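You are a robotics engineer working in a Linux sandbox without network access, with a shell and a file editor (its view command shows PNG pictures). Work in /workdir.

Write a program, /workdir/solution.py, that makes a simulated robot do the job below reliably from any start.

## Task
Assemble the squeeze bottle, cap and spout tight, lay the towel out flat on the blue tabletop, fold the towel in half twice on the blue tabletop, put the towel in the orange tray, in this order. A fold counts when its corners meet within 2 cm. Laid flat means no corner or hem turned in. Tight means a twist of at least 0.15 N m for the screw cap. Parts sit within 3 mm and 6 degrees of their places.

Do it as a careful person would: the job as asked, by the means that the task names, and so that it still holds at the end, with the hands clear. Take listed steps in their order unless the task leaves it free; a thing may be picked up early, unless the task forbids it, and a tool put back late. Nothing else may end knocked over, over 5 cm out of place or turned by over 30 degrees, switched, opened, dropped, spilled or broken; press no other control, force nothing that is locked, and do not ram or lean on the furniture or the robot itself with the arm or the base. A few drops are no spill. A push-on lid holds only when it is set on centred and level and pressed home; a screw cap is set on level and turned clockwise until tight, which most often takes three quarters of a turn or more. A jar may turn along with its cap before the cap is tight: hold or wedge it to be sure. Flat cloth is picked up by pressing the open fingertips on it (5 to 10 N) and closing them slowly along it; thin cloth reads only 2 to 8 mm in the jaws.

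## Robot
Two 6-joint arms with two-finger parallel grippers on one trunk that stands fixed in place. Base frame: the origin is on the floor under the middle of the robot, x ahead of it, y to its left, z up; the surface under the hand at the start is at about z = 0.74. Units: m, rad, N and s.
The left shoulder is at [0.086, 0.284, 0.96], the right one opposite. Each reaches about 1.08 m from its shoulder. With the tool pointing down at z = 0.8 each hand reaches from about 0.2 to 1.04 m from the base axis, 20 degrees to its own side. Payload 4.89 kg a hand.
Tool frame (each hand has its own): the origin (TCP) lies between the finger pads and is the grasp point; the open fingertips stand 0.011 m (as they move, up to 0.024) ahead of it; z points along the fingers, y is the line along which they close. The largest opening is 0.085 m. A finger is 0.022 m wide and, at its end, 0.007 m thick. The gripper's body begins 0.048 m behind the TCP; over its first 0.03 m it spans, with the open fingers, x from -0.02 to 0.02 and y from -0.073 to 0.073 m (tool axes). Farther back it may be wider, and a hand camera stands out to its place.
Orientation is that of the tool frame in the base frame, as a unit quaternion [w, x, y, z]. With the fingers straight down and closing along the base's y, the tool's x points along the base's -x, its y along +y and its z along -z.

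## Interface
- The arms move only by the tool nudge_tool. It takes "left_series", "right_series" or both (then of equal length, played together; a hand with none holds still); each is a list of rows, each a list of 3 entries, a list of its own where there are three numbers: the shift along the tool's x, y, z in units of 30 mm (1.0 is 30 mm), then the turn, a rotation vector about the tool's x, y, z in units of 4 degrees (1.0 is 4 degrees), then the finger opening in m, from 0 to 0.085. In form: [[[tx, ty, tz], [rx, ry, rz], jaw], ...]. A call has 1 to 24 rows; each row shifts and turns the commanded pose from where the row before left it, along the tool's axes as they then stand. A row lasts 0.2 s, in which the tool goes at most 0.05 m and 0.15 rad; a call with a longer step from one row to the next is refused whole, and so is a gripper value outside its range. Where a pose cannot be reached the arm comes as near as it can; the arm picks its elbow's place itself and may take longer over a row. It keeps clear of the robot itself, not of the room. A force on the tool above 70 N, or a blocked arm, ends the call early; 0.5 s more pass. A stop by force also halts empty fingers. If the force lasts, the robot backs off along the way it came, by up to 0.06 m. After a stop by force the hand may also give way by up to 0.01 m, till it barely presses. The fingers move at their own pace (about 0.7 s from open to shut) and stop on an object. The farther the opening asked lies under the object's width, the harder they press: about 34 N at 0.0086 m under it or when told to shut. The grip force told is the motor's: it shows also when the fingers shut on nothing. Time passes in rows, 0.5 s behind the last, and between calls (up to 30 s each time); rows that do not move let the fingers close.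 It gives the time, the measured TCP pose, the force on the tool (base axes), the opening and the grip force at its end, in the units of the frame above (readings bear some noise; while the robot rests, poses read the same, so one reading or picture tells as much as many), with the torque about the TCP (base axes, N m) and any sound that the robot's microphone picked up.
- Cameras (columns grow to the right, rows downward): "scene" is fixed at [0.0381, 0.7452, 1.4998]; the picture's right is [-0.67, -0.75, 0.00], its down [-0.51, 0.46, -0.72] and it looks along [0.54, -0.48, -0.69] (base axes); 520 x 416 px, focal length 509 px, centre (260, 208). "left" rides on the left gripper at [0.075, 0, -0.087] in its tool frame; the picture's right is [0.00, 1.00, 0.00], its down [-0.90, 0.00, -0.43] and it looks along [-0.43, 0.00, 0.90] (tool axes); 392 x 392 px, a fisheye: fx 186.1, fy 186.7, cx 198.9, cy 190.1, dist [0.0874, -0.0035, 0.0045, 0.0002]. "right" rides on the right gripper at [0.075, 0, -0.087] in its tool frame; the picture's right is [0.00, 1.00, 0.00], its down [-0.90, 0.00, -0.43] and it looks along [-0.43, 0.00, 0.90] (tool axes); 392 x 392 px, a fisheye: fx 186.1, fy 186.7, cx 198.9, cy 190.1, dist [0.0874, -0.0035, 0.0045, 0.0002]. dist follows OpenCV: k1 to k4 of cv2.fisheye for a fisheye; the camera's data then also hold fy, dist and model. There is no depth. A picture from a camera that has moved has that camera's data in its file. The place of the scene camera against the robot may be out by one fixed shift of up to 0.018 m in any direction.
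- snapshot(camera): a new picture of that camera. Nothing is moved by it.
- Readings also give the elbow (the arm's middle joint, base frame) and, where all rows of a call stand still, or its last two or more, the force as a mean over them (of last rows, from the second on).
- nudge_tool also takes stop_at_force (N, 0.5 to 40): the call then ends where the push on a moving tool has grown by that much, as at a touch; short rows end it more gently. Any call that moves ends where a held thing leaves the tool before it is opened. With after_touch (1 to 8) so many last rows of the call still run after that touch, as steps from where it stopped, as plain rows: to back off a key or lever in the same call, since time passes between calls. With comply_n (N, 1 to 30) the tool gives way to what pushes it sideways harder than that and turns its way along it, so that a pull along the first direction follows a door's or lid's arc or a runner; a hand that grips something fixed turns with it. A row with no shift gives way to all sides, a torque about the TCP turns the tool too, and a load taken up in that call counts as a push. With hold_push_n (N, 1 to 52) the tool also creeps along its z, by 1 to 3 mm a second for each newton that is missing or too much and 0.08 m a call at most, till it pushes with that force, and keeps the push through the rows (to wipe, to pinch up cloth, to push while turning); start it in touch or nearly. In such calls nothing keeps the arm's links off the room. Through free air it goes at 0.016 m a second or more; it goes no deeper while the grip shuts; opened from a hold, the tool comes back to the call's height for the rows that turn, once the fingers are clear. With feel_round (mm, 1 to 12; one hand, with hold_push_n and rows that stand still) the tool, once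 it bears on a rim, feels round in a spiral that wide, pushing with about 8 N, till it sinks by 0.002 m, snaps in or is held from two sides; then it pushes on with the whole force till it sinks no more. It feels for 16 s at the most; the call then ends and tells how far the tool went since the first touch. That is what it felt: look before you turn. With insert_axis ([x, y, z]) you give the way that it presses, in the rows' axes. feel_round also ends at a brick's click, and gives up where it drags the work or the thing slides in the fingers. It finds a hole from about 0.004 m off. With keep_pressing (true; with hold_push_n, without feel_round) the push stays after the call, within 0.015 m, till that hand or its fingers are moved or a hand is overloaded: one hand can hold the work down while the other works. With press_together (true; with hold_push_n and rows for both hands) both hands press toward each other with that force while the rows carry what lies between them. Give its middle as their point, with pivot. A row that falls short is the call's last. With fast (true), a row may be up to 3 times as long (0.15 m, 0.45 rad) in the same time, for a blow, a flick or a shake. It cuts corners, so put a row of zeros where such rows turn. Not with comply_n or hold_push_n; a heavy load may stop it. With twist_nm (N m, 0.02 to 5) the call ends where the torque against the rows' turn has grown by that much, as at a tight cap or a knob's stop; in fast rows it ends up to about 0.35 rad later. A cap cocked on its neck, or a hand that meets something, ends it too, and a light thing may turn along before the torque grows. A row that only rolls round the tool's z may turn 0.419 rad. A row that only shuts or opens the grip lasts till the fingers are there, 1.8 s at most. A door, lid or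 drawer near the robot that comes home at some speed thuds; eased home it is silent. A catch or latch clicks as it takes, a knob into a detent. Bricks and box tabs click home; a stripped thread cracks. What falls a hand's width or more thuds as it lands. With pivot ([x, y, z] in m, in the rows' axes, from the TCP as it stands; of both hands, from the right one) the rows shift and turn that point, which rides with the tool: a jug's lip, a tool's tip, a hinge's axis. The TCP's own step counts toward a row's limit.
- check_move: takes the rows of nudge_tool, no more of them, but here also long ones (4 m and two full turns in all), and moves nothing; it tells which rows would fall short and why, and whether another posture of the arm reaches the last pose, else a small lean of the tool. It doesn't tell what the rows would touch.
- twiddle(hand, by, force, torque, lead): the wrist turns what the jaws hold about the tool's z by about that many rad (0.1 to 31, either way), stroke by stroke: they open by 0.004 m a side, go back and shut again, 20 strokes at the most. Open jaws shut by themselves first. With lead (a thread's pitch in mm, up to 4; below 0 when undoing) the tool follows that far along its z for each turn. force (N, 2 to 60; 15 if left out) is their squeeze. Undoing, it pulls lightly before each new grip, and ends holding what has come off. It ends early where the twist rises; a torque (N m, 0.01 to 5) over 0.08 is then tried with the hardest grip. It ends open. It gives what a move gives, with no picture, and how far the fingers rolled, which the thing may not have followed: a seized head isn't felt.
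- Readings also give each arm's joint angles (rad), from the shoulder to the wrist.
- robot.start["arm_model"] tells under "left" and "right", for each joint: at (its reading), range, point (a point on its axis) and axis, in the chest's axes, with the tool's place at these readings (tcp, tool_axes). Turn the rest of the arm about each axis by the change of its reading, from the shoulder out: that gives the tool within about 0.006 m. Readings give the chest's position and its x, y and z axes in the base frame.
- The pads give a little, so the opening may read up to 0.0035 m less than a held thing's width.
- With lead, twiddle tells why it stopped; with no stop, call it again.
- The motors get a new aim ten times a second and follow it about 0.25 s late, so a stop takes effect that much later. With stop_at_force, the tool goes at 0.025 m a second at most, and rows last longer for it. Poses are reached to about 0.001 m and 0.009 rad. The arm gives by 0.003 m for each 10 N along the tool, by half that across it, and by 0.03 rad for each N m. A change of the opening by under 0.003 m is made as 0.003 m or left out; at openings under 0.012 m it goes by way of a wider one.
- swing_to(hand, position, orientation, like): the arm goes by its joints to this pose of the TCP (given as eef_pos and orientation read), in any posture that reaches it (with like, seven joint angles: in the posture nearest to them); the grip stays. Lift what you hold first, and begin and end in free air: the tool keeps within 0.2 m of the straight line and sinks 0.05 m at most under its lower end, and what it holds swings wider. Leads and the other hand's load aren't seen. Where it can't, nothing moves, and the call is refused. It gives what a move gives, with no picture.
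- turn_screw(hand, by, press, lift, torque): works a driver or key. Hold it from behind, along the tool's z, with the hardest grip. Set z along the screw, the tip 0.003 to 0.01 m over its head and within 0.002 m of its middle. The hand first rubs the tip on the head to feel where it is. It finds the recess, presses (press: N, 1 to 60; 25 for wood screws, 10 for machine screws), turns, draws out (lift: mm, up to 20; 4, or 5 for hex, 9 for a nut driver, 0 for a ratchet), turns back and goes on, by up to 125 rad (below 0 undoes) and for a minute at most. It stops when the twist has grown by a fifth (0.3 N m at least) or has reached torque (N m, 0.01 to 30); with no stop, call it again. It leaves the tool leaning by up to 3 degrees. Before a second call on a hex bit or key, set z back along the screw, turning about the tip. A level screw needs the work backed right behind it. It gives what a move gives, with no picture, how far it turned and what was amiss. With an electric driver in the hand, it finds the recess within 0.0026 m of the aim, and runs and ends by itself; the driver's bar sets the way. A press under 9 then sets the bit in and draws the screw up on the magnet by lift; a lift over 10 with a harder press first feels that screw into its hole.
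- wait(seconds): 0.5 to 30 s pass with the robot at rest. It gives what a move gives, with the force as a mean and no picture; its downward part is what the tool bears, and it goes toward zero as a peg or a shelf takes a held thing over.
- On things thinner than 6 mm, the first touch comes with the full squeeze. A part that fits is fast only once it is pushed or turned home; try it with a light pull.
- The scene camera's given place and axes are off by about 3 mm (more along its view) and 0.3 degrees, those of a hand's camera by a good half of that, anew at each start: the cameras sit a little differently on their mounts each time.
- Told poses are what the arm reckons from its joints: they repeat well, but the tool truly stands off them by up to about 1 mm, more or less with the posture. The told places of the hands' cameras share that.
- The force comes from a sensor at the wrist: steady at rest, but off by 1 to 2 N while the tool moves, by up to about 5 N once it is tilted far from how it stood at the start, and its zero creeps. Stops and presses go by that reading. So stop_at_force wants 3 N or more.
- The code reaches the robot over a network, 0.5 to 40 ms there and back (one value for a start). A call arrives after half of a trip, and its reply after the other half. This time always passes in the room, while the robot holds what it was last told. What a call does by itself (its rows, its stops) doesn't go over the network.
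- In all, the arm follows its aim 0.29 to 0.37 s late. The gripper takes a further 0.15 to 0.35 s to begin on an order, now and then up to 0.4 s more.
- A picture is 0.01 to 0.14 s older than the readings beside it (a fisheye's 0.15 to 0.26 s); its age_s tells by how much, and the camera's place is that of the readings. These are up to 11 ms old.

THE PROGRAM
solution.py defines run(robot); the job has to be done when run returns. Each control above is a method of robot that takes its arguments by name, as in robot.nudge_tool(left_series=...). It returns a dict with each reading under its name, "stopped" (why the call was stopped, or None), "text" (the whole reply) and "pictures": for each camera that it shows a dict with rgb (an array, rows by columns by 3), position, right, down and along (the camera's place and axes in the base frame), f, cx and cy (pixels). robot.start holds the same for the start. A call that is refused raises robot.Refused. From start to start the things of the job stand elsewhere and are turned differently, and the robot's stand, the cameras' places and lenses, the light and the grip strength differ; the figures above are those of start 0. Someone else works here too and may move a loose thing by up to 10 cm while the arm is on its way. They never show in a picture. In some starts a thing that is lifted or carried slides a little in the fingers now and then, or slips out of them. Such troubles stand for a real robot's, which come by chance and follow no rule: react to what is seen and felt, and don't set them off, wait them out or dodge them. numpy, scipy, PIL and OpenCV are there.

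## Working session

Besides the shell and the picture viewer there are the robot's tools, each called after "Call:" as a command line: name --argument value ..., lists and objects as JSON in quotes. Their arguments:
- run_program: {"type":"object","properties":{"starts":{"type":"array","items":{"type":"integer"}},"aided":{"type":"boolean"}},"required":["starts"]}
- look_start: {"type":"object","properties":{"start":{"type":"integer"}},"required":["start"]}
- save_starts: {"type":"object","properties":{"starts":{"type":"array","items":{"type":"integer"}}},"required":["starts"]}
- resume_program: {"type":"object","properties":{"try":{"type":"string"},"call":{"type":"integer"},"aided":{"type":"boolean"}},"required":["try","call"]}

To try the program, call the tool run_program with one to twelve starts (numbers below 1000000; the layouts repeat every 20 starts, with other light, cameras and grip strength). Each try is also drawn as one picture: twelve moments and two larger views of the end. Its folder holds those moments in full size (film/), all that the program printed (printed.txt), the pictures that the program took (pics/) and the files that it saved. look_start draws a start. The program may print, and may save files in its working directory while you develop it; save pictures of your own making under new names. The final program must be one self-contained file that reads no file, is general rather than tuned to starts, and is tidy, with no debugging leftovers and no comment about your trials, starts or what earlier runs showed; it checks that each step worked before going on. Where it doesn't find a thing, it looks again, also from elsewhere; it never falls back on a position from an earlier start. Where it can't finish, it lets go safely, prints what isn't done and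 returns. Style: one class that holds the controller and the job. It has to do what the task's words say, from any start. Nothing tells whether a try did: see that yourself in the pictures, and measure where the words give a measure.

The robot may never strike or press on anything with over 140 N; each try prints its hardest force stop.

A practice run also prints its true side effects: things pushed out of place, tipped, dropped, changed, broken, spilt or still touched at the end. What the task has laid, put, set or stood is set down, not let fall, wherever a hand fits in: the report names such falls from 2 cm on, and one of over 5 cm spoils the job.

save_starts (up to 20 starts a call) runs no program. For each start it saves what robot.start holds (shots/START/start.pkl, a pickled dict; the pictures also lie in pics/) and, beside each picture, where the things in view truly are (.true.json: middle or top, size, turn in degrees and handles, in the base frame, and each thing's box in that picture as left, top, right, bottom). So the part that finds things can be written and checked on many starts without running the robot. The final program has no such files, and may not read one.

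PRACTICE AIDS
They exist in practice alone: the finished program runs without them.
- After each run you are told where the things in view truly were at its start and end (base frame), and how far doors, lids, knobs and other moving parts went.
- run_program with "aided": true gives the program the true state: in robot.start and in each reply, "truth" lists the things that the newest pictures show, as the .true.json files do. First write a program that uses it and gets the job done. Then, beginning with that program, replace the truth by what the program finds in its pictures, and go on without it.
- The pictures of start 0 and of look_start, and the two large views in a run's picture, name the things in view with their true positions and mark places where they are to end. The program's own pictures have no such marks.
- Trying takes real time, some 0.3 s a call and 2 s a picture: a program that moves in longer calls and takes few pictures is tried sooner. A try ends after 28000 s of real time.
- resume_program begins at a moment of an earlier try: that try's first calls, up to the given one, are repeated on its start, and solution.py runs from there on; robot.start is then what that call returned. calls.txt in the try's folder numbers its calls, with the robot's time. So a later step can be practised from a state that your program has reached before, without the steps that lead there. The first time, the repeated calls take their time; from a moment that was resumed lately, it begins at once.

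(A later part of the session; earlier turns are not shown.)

View /workdir/tmp/o.png

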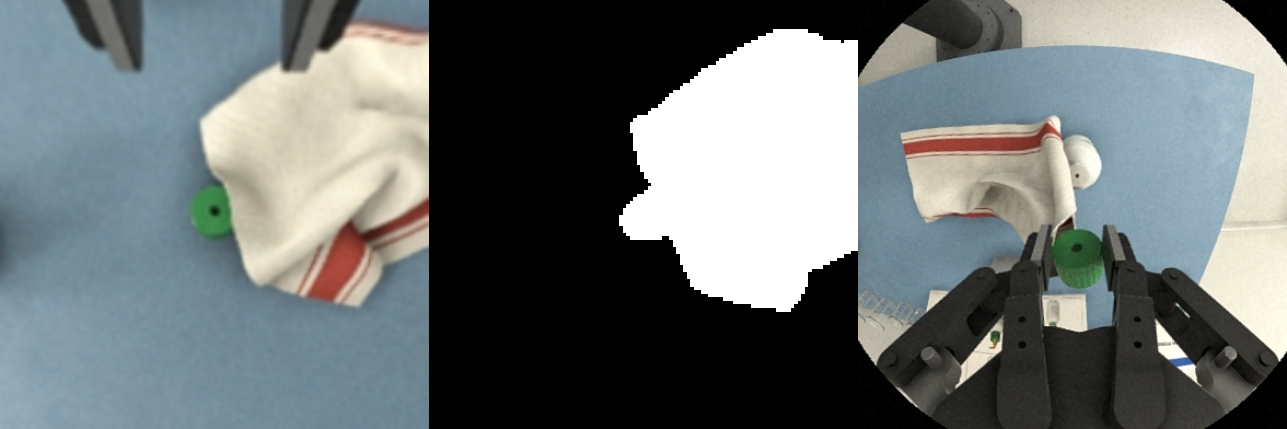

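```bash
cd /workdir; wc -l src/*.py dev/*.py
```

```text
   504 src/a_head.py
   143 src/b_motion.py
   141 src/c_survey.py
   347 src/d_bottle.py
   321 src/e_towel.py
    28 src/f_run.py
   226 dev/base.py
    18 dev/bt.py
    10 dev/data.py
    20 dev/e1.py
    40 dev/e2.py
    20 dev/e3.py
    26 dev/e4.py
    17 dev/e5.py
    46 dev/e6.py
    25 dev/e7.py
    33 dev/f1.py
    16 dev/mont.py
    89 dev/over.py
    16 dev/tflat.py
    12 dev/tfold.py
    35 dev/tlying.py
    23 dev/tshoulder.py
    10 dev/tspot.py
    19 dev/tspots.py
    20 dev/tstripe.py
    17 dev/tsurvey.py
    15 dev/ttop.py
    54 dev/tw.py
    16 dev/v1.py
    21 dev/v2.py
    21 dev/x1.py
    34 dev/x2.py
    66 dev/x3.py
    29 dev/x4.py
    83 dev/x5.py
    45 dev/x6.py
    13 dev/x7.py
    29 dev/y1.py
    40 dev/y10.py
    20 dev/y11.py
    25 dev/y12.py
    13 dev/y2.py
    17 dev/y3.py
    33 dev/y4.py
    29 dev/y5.py
    23 dev/y6.py
    27 dev/y7.py
    29 dev/y8.py
    50 dev/y9.py
    31 dev/z1.py
    46 dev/z2.py
    53 dev/z3.py
  3084 total
```

```bash
cd /workdir; cat src/a_head.py
```

```text
"""Assemble the squeeze bottle, lay the towel out, fold it twice and put it in the tray."""
from itertools import chain
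from types import SimpleNamespace

import cv2
import numpy as np
from scipy.spatial.transform import Rotation

HANDS = ("left", "right")
SIDE = {"left": 1.0, "right": -1.0}
UP = np.array([0.0, 0.0, 1.0])
LEFT = np.array([0.0, 1.0])
TABLE = 0.74
OPEN = 0.085
TIPS = 0.024
TRAVEL = TABLE + 0.23
ARM_BASE = {"left": np.array([0.06, 0.42]), "right": np.array([0.06, -0.42])}
TOWEL_LONG, TOWEL_SHORT, MARGIN = 0.435, 0.316, 0.021
INSET = 0.03
HOLDER = 0.05

# Heights of the bottle's parts where they stand and where they belong.
NECK, SEATED_TUBE, TIGHT_CAP = TABLE + 0.128, TABLE + 0.130, TABLE + 0.140
LOOSE_TUBE, LOOSE_CAP, COLLAR = TABLE + 0.126, TABLE + 0.025, TABLE + 0.062

# Round marks: the radii of a dark middle and of the lighter band round it.
MOUTH = (0.006, 0.009, 0.010, 0.012)
BORE = (0.0, 0.002, 0.004, 0.009)
CAP_HOLE = (0.0, 0.003, 0.005, 0.009)

# Parts that stand: the height of the TCP and of their foot when they are gripped, their width there and the opening asked.
STANDING = {"bottle": (NECK + 0.01, TABLE, 0.0246, 0.0), "capped bottle": (TIGHT_CAP + 0.008, TABLE, 0.0328, 0.0),
            "tube": (LOOSE_TUBE + 0.019, TABLE + 0.006, 0.0236, 0.018), "cap": (LOOSE_CAP + 0.008, TABLE, 0.0328, 0.0),
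            "spout": (COLLAR + 0.017, COLLAR - 0.018, 0.0127, 0.0)}

# Parts that lie on their side, about the point where they are gripped and with x toward their upper end: their colour and the least
# fit that counts, their outline as bars (from, to, half width), the height and slope of their axis and the way to their foot;
# then the grip: its width and the opening asked, the tool's lean, and how far the point lies ahead of the TCP.
LYING = {
    "bottle": SimpleNamespace(colour="white", least=0.68, bars=[((-0.079, 0), (0.025, 0), 0.032), ((0, 0), (0.038, 0), 0.023), ((0, 0), (0.057, 0), 0.015)],
                              rest=0.028, slope=0.0, foot=0.075, size=0.055, squeeze=0.048, lean=-0.35, ahead=0.003),
    "tube": SimpleNamespace(colour="white", least=0.55, bars=[((-0.125, 0), (-0.01, 0), 0.003), ((-0.019, 0), (-0.005, 0), 0.01)],
                            rest=0.0124, slope=0.075, foot=0.125, size=0.0236, squeeze=0.018, lean=0.0, ahead=0.0136),
    "cap": SimpleNamespace(colour="cap", least=0.55, bars=[((-0.0125, 0), (0.0125, 0), 0.0165)],
                           rest=0.0145, slope=0.0, foot=0.0145, size=0.0328, squeeze=0.0, lean=-0.6, ahead=0.018),
    "spout": SimpleNamespace(colour="yellow", least=0.45, bars=[((-0.022, 0), (0.016, 0), 0.0033), ((-0.012, 0), (0.002, 0), 0.0065), ((0.015, 0), (0.027, 0.02), 0.0025)],
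                             rest=0.0065, slope=0.0, foot=0.022, size=0.0127, squeeze=0.0, lean=0.0, ahead=0.019)}

# Where the hand needs room on the table, about the TCP and with the camera at -x.
HAND = np.array([[0, 0.035], [0, -0.035], [0, 0.06], [0, -0.06], [-0.05, 0], [-0.075, 0.015], [-0.075, -0.015], [-0.095, 0]])

# A step that may be tried again, and a thing that can't be found.
Failed, Lost = RuntimeError, LookupError


def unit(v):
    v = np.asarray(v, float)
    return v / np.linalg.norm(v)


def norm(v):
    return float(np.linalg.norm(v))


def at(xy, z):
    return np.array([xy[0], xy[1], z], float)


def across(v):
    """The plane vector turned a quarter to the left."""
    return np.array([-v[1], v[0]], float)


def heading(v):
    return float(np.arctan2(v[1], v[0]))


def toward(angle):
    return np.array([np.cos(angle), np.sin(angle)])


def wrap(angle):
    return (angle + np.pi) % (2 * np.pi) - np.pi


def turned(axis, angle):
    return Rotation.from_rotvec(unit(axis) * angle).as_matrix()


def down(yaw=0.0):
    """Tool axes with the fingers down and the camera looking along yaw."""
    return turned(UP, yaw) @ np.diag([-1.0, 1.0, -1.0])


def leaned(axes, way, angle):
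    """The axes with the fingertips swung by angle toward a direction of the plane."""
    return turned([way[1], -way[0], 0.0], angle) @ axes


def within_reach(hand, position):
    """The position, drawn in toward the arm's base as far as a hand that points down needs it."""
    offset = position[:2] - ARM_BASE[hand]
    limit = np.sqrt(0.835 - (position[2] - 0.71) ** 2)
    return at(ARM_BASE[hand] + offset * min(1.0, limit / norm(offset)), position[2])


def wrist_yaw(place, yaw):
    """The nearest yaw that the left wrist can take over a place."""
    arm = heading(place[:2] - ARM_BASE["left"]) + 0.27
    return float(np.clip(yaw, max(arm - 2.7, -2.7), min(arm + 2.7, 2.7)))


def project(pic, points):
    """Pixels (column, row) of base-frame points in a hand camera's picture."""
    d = np.asarray(points, float) - pic["position"]
    x, y, z = d @ pic["right"], d @ pic["down"], d @ pic["along"]
    r = np.hypot(x, y) + 1e-12
    t = np.arctan2(r, z)
    s = t * (1 + np.polyval([*pic["dist"][::-1], 0.0], t * t)) / r
    return np.stack([pic["cx"] - 0.5 + pic["f"] * x * s, pic["cy"] - 0.5 + pic["fy"] * y * s], -1)


def unhidden(pic, uv):
    """Which pixels show the room, not the open gripper or the lens's rim."""
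    u, v = (uv[..., 0] - pic["cx"]) / pic["f"], (uv[..., 1] - pic["cy"]) / pic["fy"]
    rows, columns = pic["rgb"].shape[:2]
    inside = (uv[..., 0] > 1) & (uv[..., 0] < columns - 2) & (uv[..., 1] > 1) & (uv[..., 1] < rows - 2)
    return inside & (np.hypot(u, v) < 1.15) & ((v < 0.12) | (pic["open"] & (np.abs(u) < 0.3) & (v < 0.56)))


def colours(rgb):
    """Log red over blue, log green over blue and log brightness."""
    log = np.log(rgb.astype(np.float32) + 6)
    return np.stack([log[..., 0] - log[..., 2], log[..., 1] - log[..., 2], log.mean(-1)], -1)


def table_colour(pic):
    """The colour of the tabletop, which is the bluest large thing in any view."""
    c = colours(cv2.GaussianBlur(pic["rgb"], (0, 0), 1.5))[::2, ::2].reshape(-1, 3)
    c = c[c[:, 2] > 4.3]
    return np.median(c[c[:, 0] < np.percentile(c[:, 0], 8) + 0.12], axis=0)


def plan_view(pic, centre, half, cell, z=TABLE):
    """The picture laid on a level plane, with its colours relative to the tabletop's."""
    steps = half - (np.arange(round(2 * half / cell)) + 0.5) * cell
    xy = np.stack(np.meshgrid(centre[0] + steps, centre[1] + steps, indexing="ij"), -1)
    uv = project(pic, np.dstack([xy, np.full(xy.shape[:2], z)])).astype(np.float32)
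    rgb = cv2.remap(cv2.GaussianBlur(pic["rgb"], (0, 0), 0.6), uv[..., 0], uv[..., 1], cv2.INTER_LINEAR)
    warm, green, light = np.moveaxis(colours(rgb) - table_colour(pic), -1, 0)
    seen = unhidden(pic, uv)
    return SimpleNamespace(
        xy=xy, cell=cell, eye=pic["position"], rgb=rgb, seen=seen, warm=warm, green=green, light=light,
        blue=seen & (warm < 0.2) & (green < 0.3) & (light > -0.9),
        white=seen & (np.abs(warm - 0.36) < 0.14) & (light > -0.5),
        red=seen & (warm - green > 0.6) & (green < 0.48),
        orange=seen & (warm > 0.9) & (green > 0.52),
        yellow=seen & (warm > 0.65) & (green > 0.62 * warm),
        cap=seen & (green - warm > 0.3))


def whole_view(pic, z=TABLE):
    return plan_view(pic, (0.7, 0.0), 0.85, 0.0025, z)


def cells(view, points):
    """The index of points of the plane in the images of a plan view."""
    index = np.round((view.xy[0, 0] - points) / view.cell).astype(int).clip(0, len(view.xy) - 1)
    return index[..., 0], index[..., 1]


def sample(view, image, points):
    return image[cells(view, points)]


def clearance(view, things):
    """The distance of each place from the nearest thing."""
    return cv2.distanceTransform((~things).astype(np.uint8), cv2.DIST_L2, 5) * view.cell


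def band_kernel(cell, inner, outer, sector=None):
    """A filter that averages over a ring, or over one eighth of it."""
    steps = np.arange(-round(outer / cell), round(outer / cell) + 1) * cell
    x, y = np.meshgrid(steps, steps, indexing="ij")
    kernel = (np.hypot(x, y) >= inner) & (np.hypot(x, y) <= outer)
    if sector is not None and inner > 0:
        kernel &= np.abs(wrap(np.arctan2(y, x) - sector * np.pi / 4)) <= np.pi / 8
    return (kernel / kernel.sum()).astype(np.float32)


def band_mean(view, image, inner, outer, sector=None):
    return cv2.filter2D(image.astype(np.float32), -1, band_kernel(view.cell, inner, outer, sector))


def peaks(view, score, least, apart=0.03):
    """The places where a score is highest, best first."""
    score, found = score.copy(), []
    while score.max() > least and len(found) < 3:
        found.append(view.xy.reshape(-1, 2)[score.argmax()])
        score[np.linalg.norm(view.xy - found[-1], axis=-1) < apart] = least
    return found


def find_mark(pic, guess, z, radii, reach):
    """The middle of a round mark at height z within reach of a guess, or None."""
    view = plan_view(pic, guess, reach + 0.015, 0.0004, z)
    inner, outer = (np.array([band_mean(view, view.light, *band, k) for k in range(8)]) for band in (radii[:2], radii[2:]))
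    contrast = np.sort(outer - inner, axis=0)
    if radii is CAP_HOLE:
        coloured = band_mean(view, view.cap, 0.004, 0.014) > 0.6
    else:
        coloured = band_mean(view, view.seen & (np.abs(view.warm - 0.36) < 0.14), 0.0, 0.0105) > 0.9
    even = (contrast[:3].mean(0) - 2 * outer.std(0)) * (coloured & (np.linalg.norm(view.xy - guess, axis=-1) < reach))
    if even.max() < 0.19:
        return None
    near = np.linalg.norm(view.xy - view.xy.reshape(-1, 2)[even.argmax()], axis=-1) < 0.003
    score = contrast.mean(0)[near]
    return np.average(view.xy[near], axis=0, weights=(score - 0.7 * score.max()).clip(0))


def find_raised(pics, guess, z, radii):
    """The middle of a round mark near a guess, if two views bear out that it is at height z."""
    first, second = (find_mark(pic, guess, z, radii, 0.03) for pic in pics)
    return None if first is None or second is None or norm(second - first) > 0.0028 else first


def find_spout(pic, guess, reach):
    """The middle of the spout's collar in the holder and the heading of its nozzle, seen from straight above, or None."""
    view = plan_view(pic, guess, reach + 0.03, 0.0004, COLLAR)
    stout = band_mean(view, view.yellow, 0.0, 0.0065) * (band_mean(view, view.cap, 0.0, 0.02) < 0.02)
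    stout[np.linalg.norm(view.xy - guess, axis=-1) > reach] = 0
    if stout.max() < 0.7:
        return None
    spout = blob(view.yellow, stout == stout.max())
    stem = view.xy[spout & (stout > 0.9 * stout.max())].mean(0)
    nozzle = view.xy[spout & (np.linalg.norm(view.xy - stem, axis=-1) > 0.009)]
    if len(nozzle) < 30 or fit_box(view.xy[spout])[2] > 0.046 or sample(view, band_mean(view, view.blue, 0.008, 0.016), stem) > 0.3:
        return None
    along = unit(nozzle.mean(0) - stem)
    back = np.percentile((view.xy[spout] - stem) @ along, 0.7)
    return stem + (back + 0.006) * along, heading(along)


def on_bottle(pic, place):
    """Whether the bottle's round shoulder shows round a place."""
    view = plan_view(pic, place, 0.04, 0.001, TABLE + 0.095)
    shoulder, beside = (np.abs(np.linalg.norm(view.xy - place, axis=-1) - radius) < 0.002 for radius in (0.024, 0.033))
    return (view.white | view.yellow | view.cap)[shoulder].mean() > 0.93 and view.white[beside].mean() < 0.45


def find_top(pic, guess):
    """The middle of the standing bottle near a guess and how many parts are on it, or None."""
    view = plan_view(pic, guess, 0.05, 0.0005, TIGHT_CAP)
    capped = band_mean(view, view.cap | view.yellow, 0.0, 0.016)
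    if capped.max() > 0.85 and band_mean(view, view.yellow, 0.0, 0.016)[capped > 0.85].min() > 0.12:
        tops = [(view.xy[capped > capped.max() - 0.03].mean(0), 3)]
    else:
        marks = ((2, TIGHT_CAP, CAP_HOLE), (0, NECK, MOUTH), (1, SEATED_TUBE, BORE))
        tops = ((find_mark(pic, guess, z, radii, 0.03), parts) for parts, z, radii in marks)
    return next((top for top in tops if top[0] is not None and on_bottle(pic, top[0])), None)


def outline_points(part, step):
    """Points that fill a lying part's outline, and points of a band round it."""
    steps = np.arange(-0.14, 0.07, step) + step / 3
    points = np.stack(np.meshgrid(steps, step * np.arange(-round(0.04 / step), round(0.04 / step) + 1)), -1).reshape(-1, 2)
    beyond = []
    for start, end, half in part.bars:
        offset, along = points - np.add(start, end) / 2, np.subtract(end, start)
        beyond.append(np.maximum(np.abs(offset @ unit(along)) - norm(along) / 2, np.abs(offset @ across(unit(along))) - half))
    beyond = np.min(beyond, axis=0)
    return points[beyond < 0], points[(beyond > step / 2) & (beyond < step * 1.5 + 0.001)]


def fit_outline(view, shown, part, places, angles, step):
    """For each place, how well the part's outline fits what is shown there at best, and its axes in that fit."""
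    body, band = (points[::1 + len(points) * len(places) // 150000] for points in outline_points(part, step))
    frames = np.array([[toward(a), side * across(toward(a))] for a in angles for side in (1, -1)])
    scores = np.array([sample(view, shown, places[:, None] + body @ f).mean(1)
                       * (1 - sample(view, shown, places[:, None] + band @ f).mean(1)) for f in frames])
    return scores.max(0), frames[scores.argmax(0)]


def likely_places(pics, part, allowed):
    """The places where the pictures of the whole table may show a lying part, best first."""
    views = [whole_view(pic, TABLE + part.rest * 0.8) for pic in pics]
    view, shown = views[0], np.sum([getattr(v, part.colour) for v in views], axis=0) / (np.sum([v.seen for v in views], axis=0) + 0.2)
    near = allowed & (band_mean(view, shown, 0.0, 0.01) > 0.1) & (band_mean(view, shown, part.size, part.size + 0.01) < 0.6)
    near[::2] = near[:, ::2] = False
    score = np.zeros(near.shape)
    if near.any():
        score[near] = fit_outline(view, shown, part, view.xy[near], np.radians(np.arange(0, 360, 4)), 0.003)[0]
    return peaks(view, score, 0.2)


def fit_lying(pic, part, guess, base):
    """The best fit near a guess of a part that lies at that height over the table."""
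    view = plan_view(pic, guess, 0.18, 0.001, TABLE + base + part.rest * 0.8)
    shown = cv2.GaussianBlur(getattr(view, part.colour).astype(np.float32), (0, 0), 1.0)
    place, angle = guess, 0.0
    for reach, grain, sweep, turn in ((0.03, 0.003, 180, 4), (0.003, 0.0005, 5, 1)):
        steps = np.arange(-reach, reach + 1e-6, grain)
        places = place + np.stack(np.meshgrid(steps, steps), -1).reshape(-1, 2)
        scores, frames = fit_outline(view, shown, part, places, angle + np.radians(np.arange(-sweep, sweep, turn)), max(grain, 0.001))
        place, frame = places[scores.argmax()], frames[scores.argmax()]
        angle = heading(frame[0])
    return SimpleNamespace(place=place, up=frame[0], base=base, frame=frame, view=view, score=scores.max())


def find_lying(pics, part, guess):
    """A part that two views show near a guess, on the table or on something low, with the points it covers and the room round it; or None."""
    found = fit_lying(pics[0], part, guess, 0.0)
    shift, way = fit_lying(pics[1], part, found.place, 0.0).place - found.place, pics[0]["position"] - pics[1]["position"]
    base = shift @ unit(way[:2]) * (found.view.eye[2] - TABLE) / norm(way[:2] + shift)
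    if base > 0.02 > part.rest:
        found = fit_lying(pics[0], part, found.place, base)
    if found.score < part.least or base > HOLDER + 0.02:
        return None
    view, own = found.view, np.zeros(found.view.seen.shape, bool)
    own[cells(view, found.place + outline_points(part, 0.001)[0] @ found.frame)] = True
    found.points = view.xy[getattr(view, part.colour) & grown(own, 9)]
    found.room = clearance(view, opened(view.seen & (view.warm > 0.2) & ~grown(own, 11), 3))
    return found


def crowding(found, middle, yaw, width):
    """How badly a grip on a lying part is hemmed in by other things."""
    frame = np.array([toward(yaw), across(toward(yaw))])
    fingers = np.array([(x, side * (width / 2 + y)) for x in (-0.009, 0, 0.009) for side in (-1, 1) for y in (0.005, 0.01, 0.014)])
    return (15 * (0.004 - sample(found.view, found.room, middle + fingers @ frame)).clip(0).sum()
            + (0.03 - sample(found.view, found.room, middle + HAND @ frame)).clip(0).sum())


def awkward(found, width):
    """Whether a lying part is turned or hemmed in so that it can't be gripped with the camera toward its upper end."""
    yaw = heading(-found.up)
    return wrist_yaw(found.place, yaw) != yaw or (not found.base and crowding(found, found.place, yaw, width) > 0.02)


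def clearest_grip(found):
    """The middle, yaw and width of a grip on a lying part that keeps the hand clear of other things; not the same each time."""
    centre, options = found.points.mean(0), []
    for spot in found.points[::1 + len(found.points) // 60]:
        for yaw in np.linspace(wrist_yaw(spot, -np.pi), wrist_yaw(spot, np.pi), 21):
            side = across(toward(yaw))
            between = (found.points[np.abs((found.points - spot) @ toward(yaw)) < 0.012] - spot) @ side
            middle, width = spot + side * (between.max() + between.min()) / 2, np.ptp(between)
            cost = crowding(found, middle, yaw, width) + 2 * width + 10 * (width > 0.068) + 1.5 * norm(middle - centre) + 0.005 * abs(yaw)
            options.append((cost + np.random.uniform(0, 0.03), middle, yaw, width))
    return min(options, key=lambda option: option[0])[1:]


def bottle_likeness(pic, places):
    """How well the picture fits a bottle that stands at each of the places, and where it can tell."""
    rows, columns = pic["rgb"].shape[:2]
    warm = (colours(cv2.GaussianBlur(pic["rgb"], (0, 0), 0.6)) - table_colour(pic))[..., 0]
    white, blue = np.abs(warm - 0.36) < 0.14, warm < 0.2
    ray = places - pic["position"][:2]
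    side = ray[..., ::-1] * [-1, 1] / (np.linalg.norm(ray, axis=-1, keepdims=True) + 1e-9)

    def share(mask, spots):
        uv = np.array([project(pic, np.dstack([places + offset * side, np.full(places.shape[:2], TABLE + z)]))
                       for offset, z in spots])
        hit = mask[uv[..., 1].round().astype(int).clip(0, rows - 1), uv[..., 0].round().astype(int).clip(0, columns - 1)]
        return hit.mean(0), unhidden(pic, uv).all(0)

    inside, seen = share(white, [(s * 0.022, z) for s in (-1, 0, 1) for z in (0.003, 0.03, 0.09)] + [(0, 0.11), (0, 0.127)])
    beside, _ = share(blue, [(s * 0.037, z) for s in (-1, 1) for z in (0.003, 0.03, 0.06, 0.09)])
    return inside ** 3 * (0.3 + 0.7 * beside), seen


def disc(size):
    size = max(1, round(size)) | 1
    return cv2.getStructuringElement(cv2.MORPH_ELLIPSE, (size, size))


def opened(mask, size):
    return cv2.morphologyEx(mask.astype(np.uint8), cv2.MORPH_OPEN, disc(size)) > 0


def hull(mask):
    if not mask.any():
        return mask
    return cv2.fillConvexPoly(np.zeros(mask.shape, np.uint8), cv2.convexHull(cv2.findNonZero(mask.astype(np.uint8))), 1) > 0


def grown(mask, size):
    return cv2.dilate(mask.astype(np.uint8), disc(size)) > 0


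def filled(mask):
    outlines, _ = cv2.findContours(mask.astype(np.uint8), cv2.RETR_EXTERNAL, cv2.CHAIN_APPROX_NONE)
    return cv2.drawContours(np.zeros(mask.shape, np.uint8), outlines, -1, 1, -1) > 0


def blob(mask, weight):
    """The connected part of mask that holds the most of weight; empty if none holds any."""
    count, labels = cv2.connectedComponents(mask.astype(np.uint8))
    score = np.bincount(labels[mask & weight], minlength=count)
    return (labels == score.argmax()) & mask


def outline(view, mask):
    """The points round a connected mask, in order."""
    lines, _ = cv2.findContours(mask.astype(np.uint8), cv2.RETR_EXTERNAL, cv2.CHAIN_APPROX_NONE)
    line = max(lines, key=len)[:, 0]
    return view.xy[line[:, 1], line[:, 0]]


def farthest(points, direction, depth=0.001):
    """The middle of the points that lie farthest along a direction."""
    reach = points @ unit(direction)
    best = points[reach.argmax()]
    return points[(reach >= reach.max() - depth) & (np.linalg.norm(points - best, axis=1) < 0.02)].mean(0)


def fit_line(points):
    middle = points.mean(0)
    return middle, np.linalg.svd(points - middle, full_matrices=False)[2][0]


def fit_box(points):
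    """Middle, long axis, length and width of the smallest rectangle round the points."""
    (x, y), (a, b), angle = cv2.minAreaRect((points * 1000).astype(np.float32))
    axis = toward(np.radians(angle))
    return np.array([x, y]) / 1000, axis if a >= b else across(axis), max(a, b) / 1000, min(a, b) / 1000


def inside(box, points, margin=0.0):
    offset = points - box.middle
    return (np.abs(offset @ box.axis) < box.length / 2 + margin) & (np.abs(offset @ across(box.axis)) < box.width / 2 + margin)


def behind(view, box):
    """Where a box that stands on the table covers a plan view."""
    shares = np.linspace(0, box.height / (view.eye[2] - TABLE), 3)
    return np.any([inside(box, view.xy + (view.eye[:2] - view.xy) * s, 0.004) for s in shares], axis=0)


def measure_towel(view, mask):
    """The box round the towel's outline, the outline's corners (far or near, left or right) and how well they fill the box."""
    rim = outline(view, mask)
    middle, axis, _, _ = fit_box(rim)
    axis = max(axis, across(axis), key=lambda a: abs(a[1]))
    left = axis * np.sign(axis[1])
    far = -across(left)
    depth, breadth = np.ptp(rim @ far), np.ptp(rim @ left)
    corners = {(i, j): farthest(rim, i * far + j * left) for i in (-1, 1) for j in (-1, 1)}
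    blunt = max(norm(middle + (i * depth * far + j * breadth * left) / 2 - c) for (i, j), c in corners.items())
    area = mask.sum() * view.cell ** 2
    return SimpleNamespace(view=view, mask=mask, stripes=opened(view.red & mask, 9), rim=rim, middle=middle, left=left, far=far,
                           corners=corners, depth=depth, breadth=breadth, blunt=blunt, fill=area / (depth * breadth),
                           spread=area / (TOWEL_LONG * TOWEL_SHORT))


def hem_lies_out(towel, end):
    """Whether the near (-1) or far (1) hem shows at full length, with its whole white margin outside the stripe."""
    right, left = towel.corners[end, -1], towel.corners[end, 1]
    if norm(left - right) < TOWEL_LONG - 0.012:
        return False
    along = unit(left - right)
    steps, offsets = np.arange(0.006, norm(left - right) - 0.006, 0.004), np.arange(-0.07, 0.05, 0.001)
    points = right + steps[:, None, None] * along - end * offsets[None, :, None] * across(along)
    hem, stripe = (np.where(sample(towel.view, image, points), offsets, np.nan) for image in (towel.mask, towel.stripes))
    return bool((np.fmax.reduce(hem, axis=1) - np.fmax.reduce(stripe, axis=1) >= MARGIN - 0.005).all())


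def stripe_pieces(towel):
    """The long pieces of stripe that run sideways, longest first, each with a spot inside either end and its side, near (-1) or far (1)."""
    count, labels = cv2.connectedComponents(towel.stripes.astype(np.uint8))
    pieces = []
    for label in range(1, count):
        points = towel.view.xy[labels == label]
        middle, along = fit_line(points)
        reach = (points - middle) @ along * np.copysign(1, along[1])
        if np.ptp(reach) > 0.22 and abs(along[1]) > 0.6:
            right, left = (points[np.abs((s * reach).max() - INSET - s * reach) < 0.012].mean(0) for s in (-1, 1))
            end = 1 if (towel.view.xy[towel.mask].mean(0) - right) @ across(left - right) > 0 else -1
            pieces.append(SimpleNamespace(length=np.ptp(reach), right=right, left=left, end=end))
    return sorted(pieces, key=lambda p: -p.length)


def trailing_path(start, end, length):
    """A path for cloth that hangs by that length: its lower end is set down and dragged, and the rest follows."""
    way, spare = np.sign(end - start), abs(end - start) - length
    path = [(start, length + 0.03), (start + 0.01 * way, length + 0.01), (start + 0.06 * way, length - 0.02),
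            (start + (0.06 + spare) * way, length - 0.04), (end - 0.015 * way, 0.024), (end, 0.009)]
    return [(depth, 0, height, 0) for depth, height in path]


def hem_path(end, overhang):
    """A path that lays the towel down by one hem. The other trails, drawn over the table's edge or dragged on the top."""
    length = TOWEL_SHORT - 0.052
    if end < 0:
        return trailing_path(*((0.31, -0.012) if overhang else (0.35, 0.05)), length)
    return [(depth, 0, height, 0) for depth, height in ((-0.06, 0.32), (-0.06, 0.17), (0.03, 0.16), (0.2, 0.09), (0.295, 0.024), (0.31, 0.009))]


def sideways_path(end, side, slack):
    """A path that lays the towel down so that the side that dangles trails as well."""
    path = [(0.0, 1, 0.35), (0.02, 1, 0.29), (0.08, 1, 0.24), (0.19, 1, 0.17), (0.23, 0.7, 0.12), (0.29, 0.07, 0.03), (0.30, 0, 0.009)]
    return [(0.01 + way if end > 0 else 0.35 - way, side * (min(0.14, 2 * slack + 0.02) * trail - slack), height, 0) for way, trail, height in path]
```

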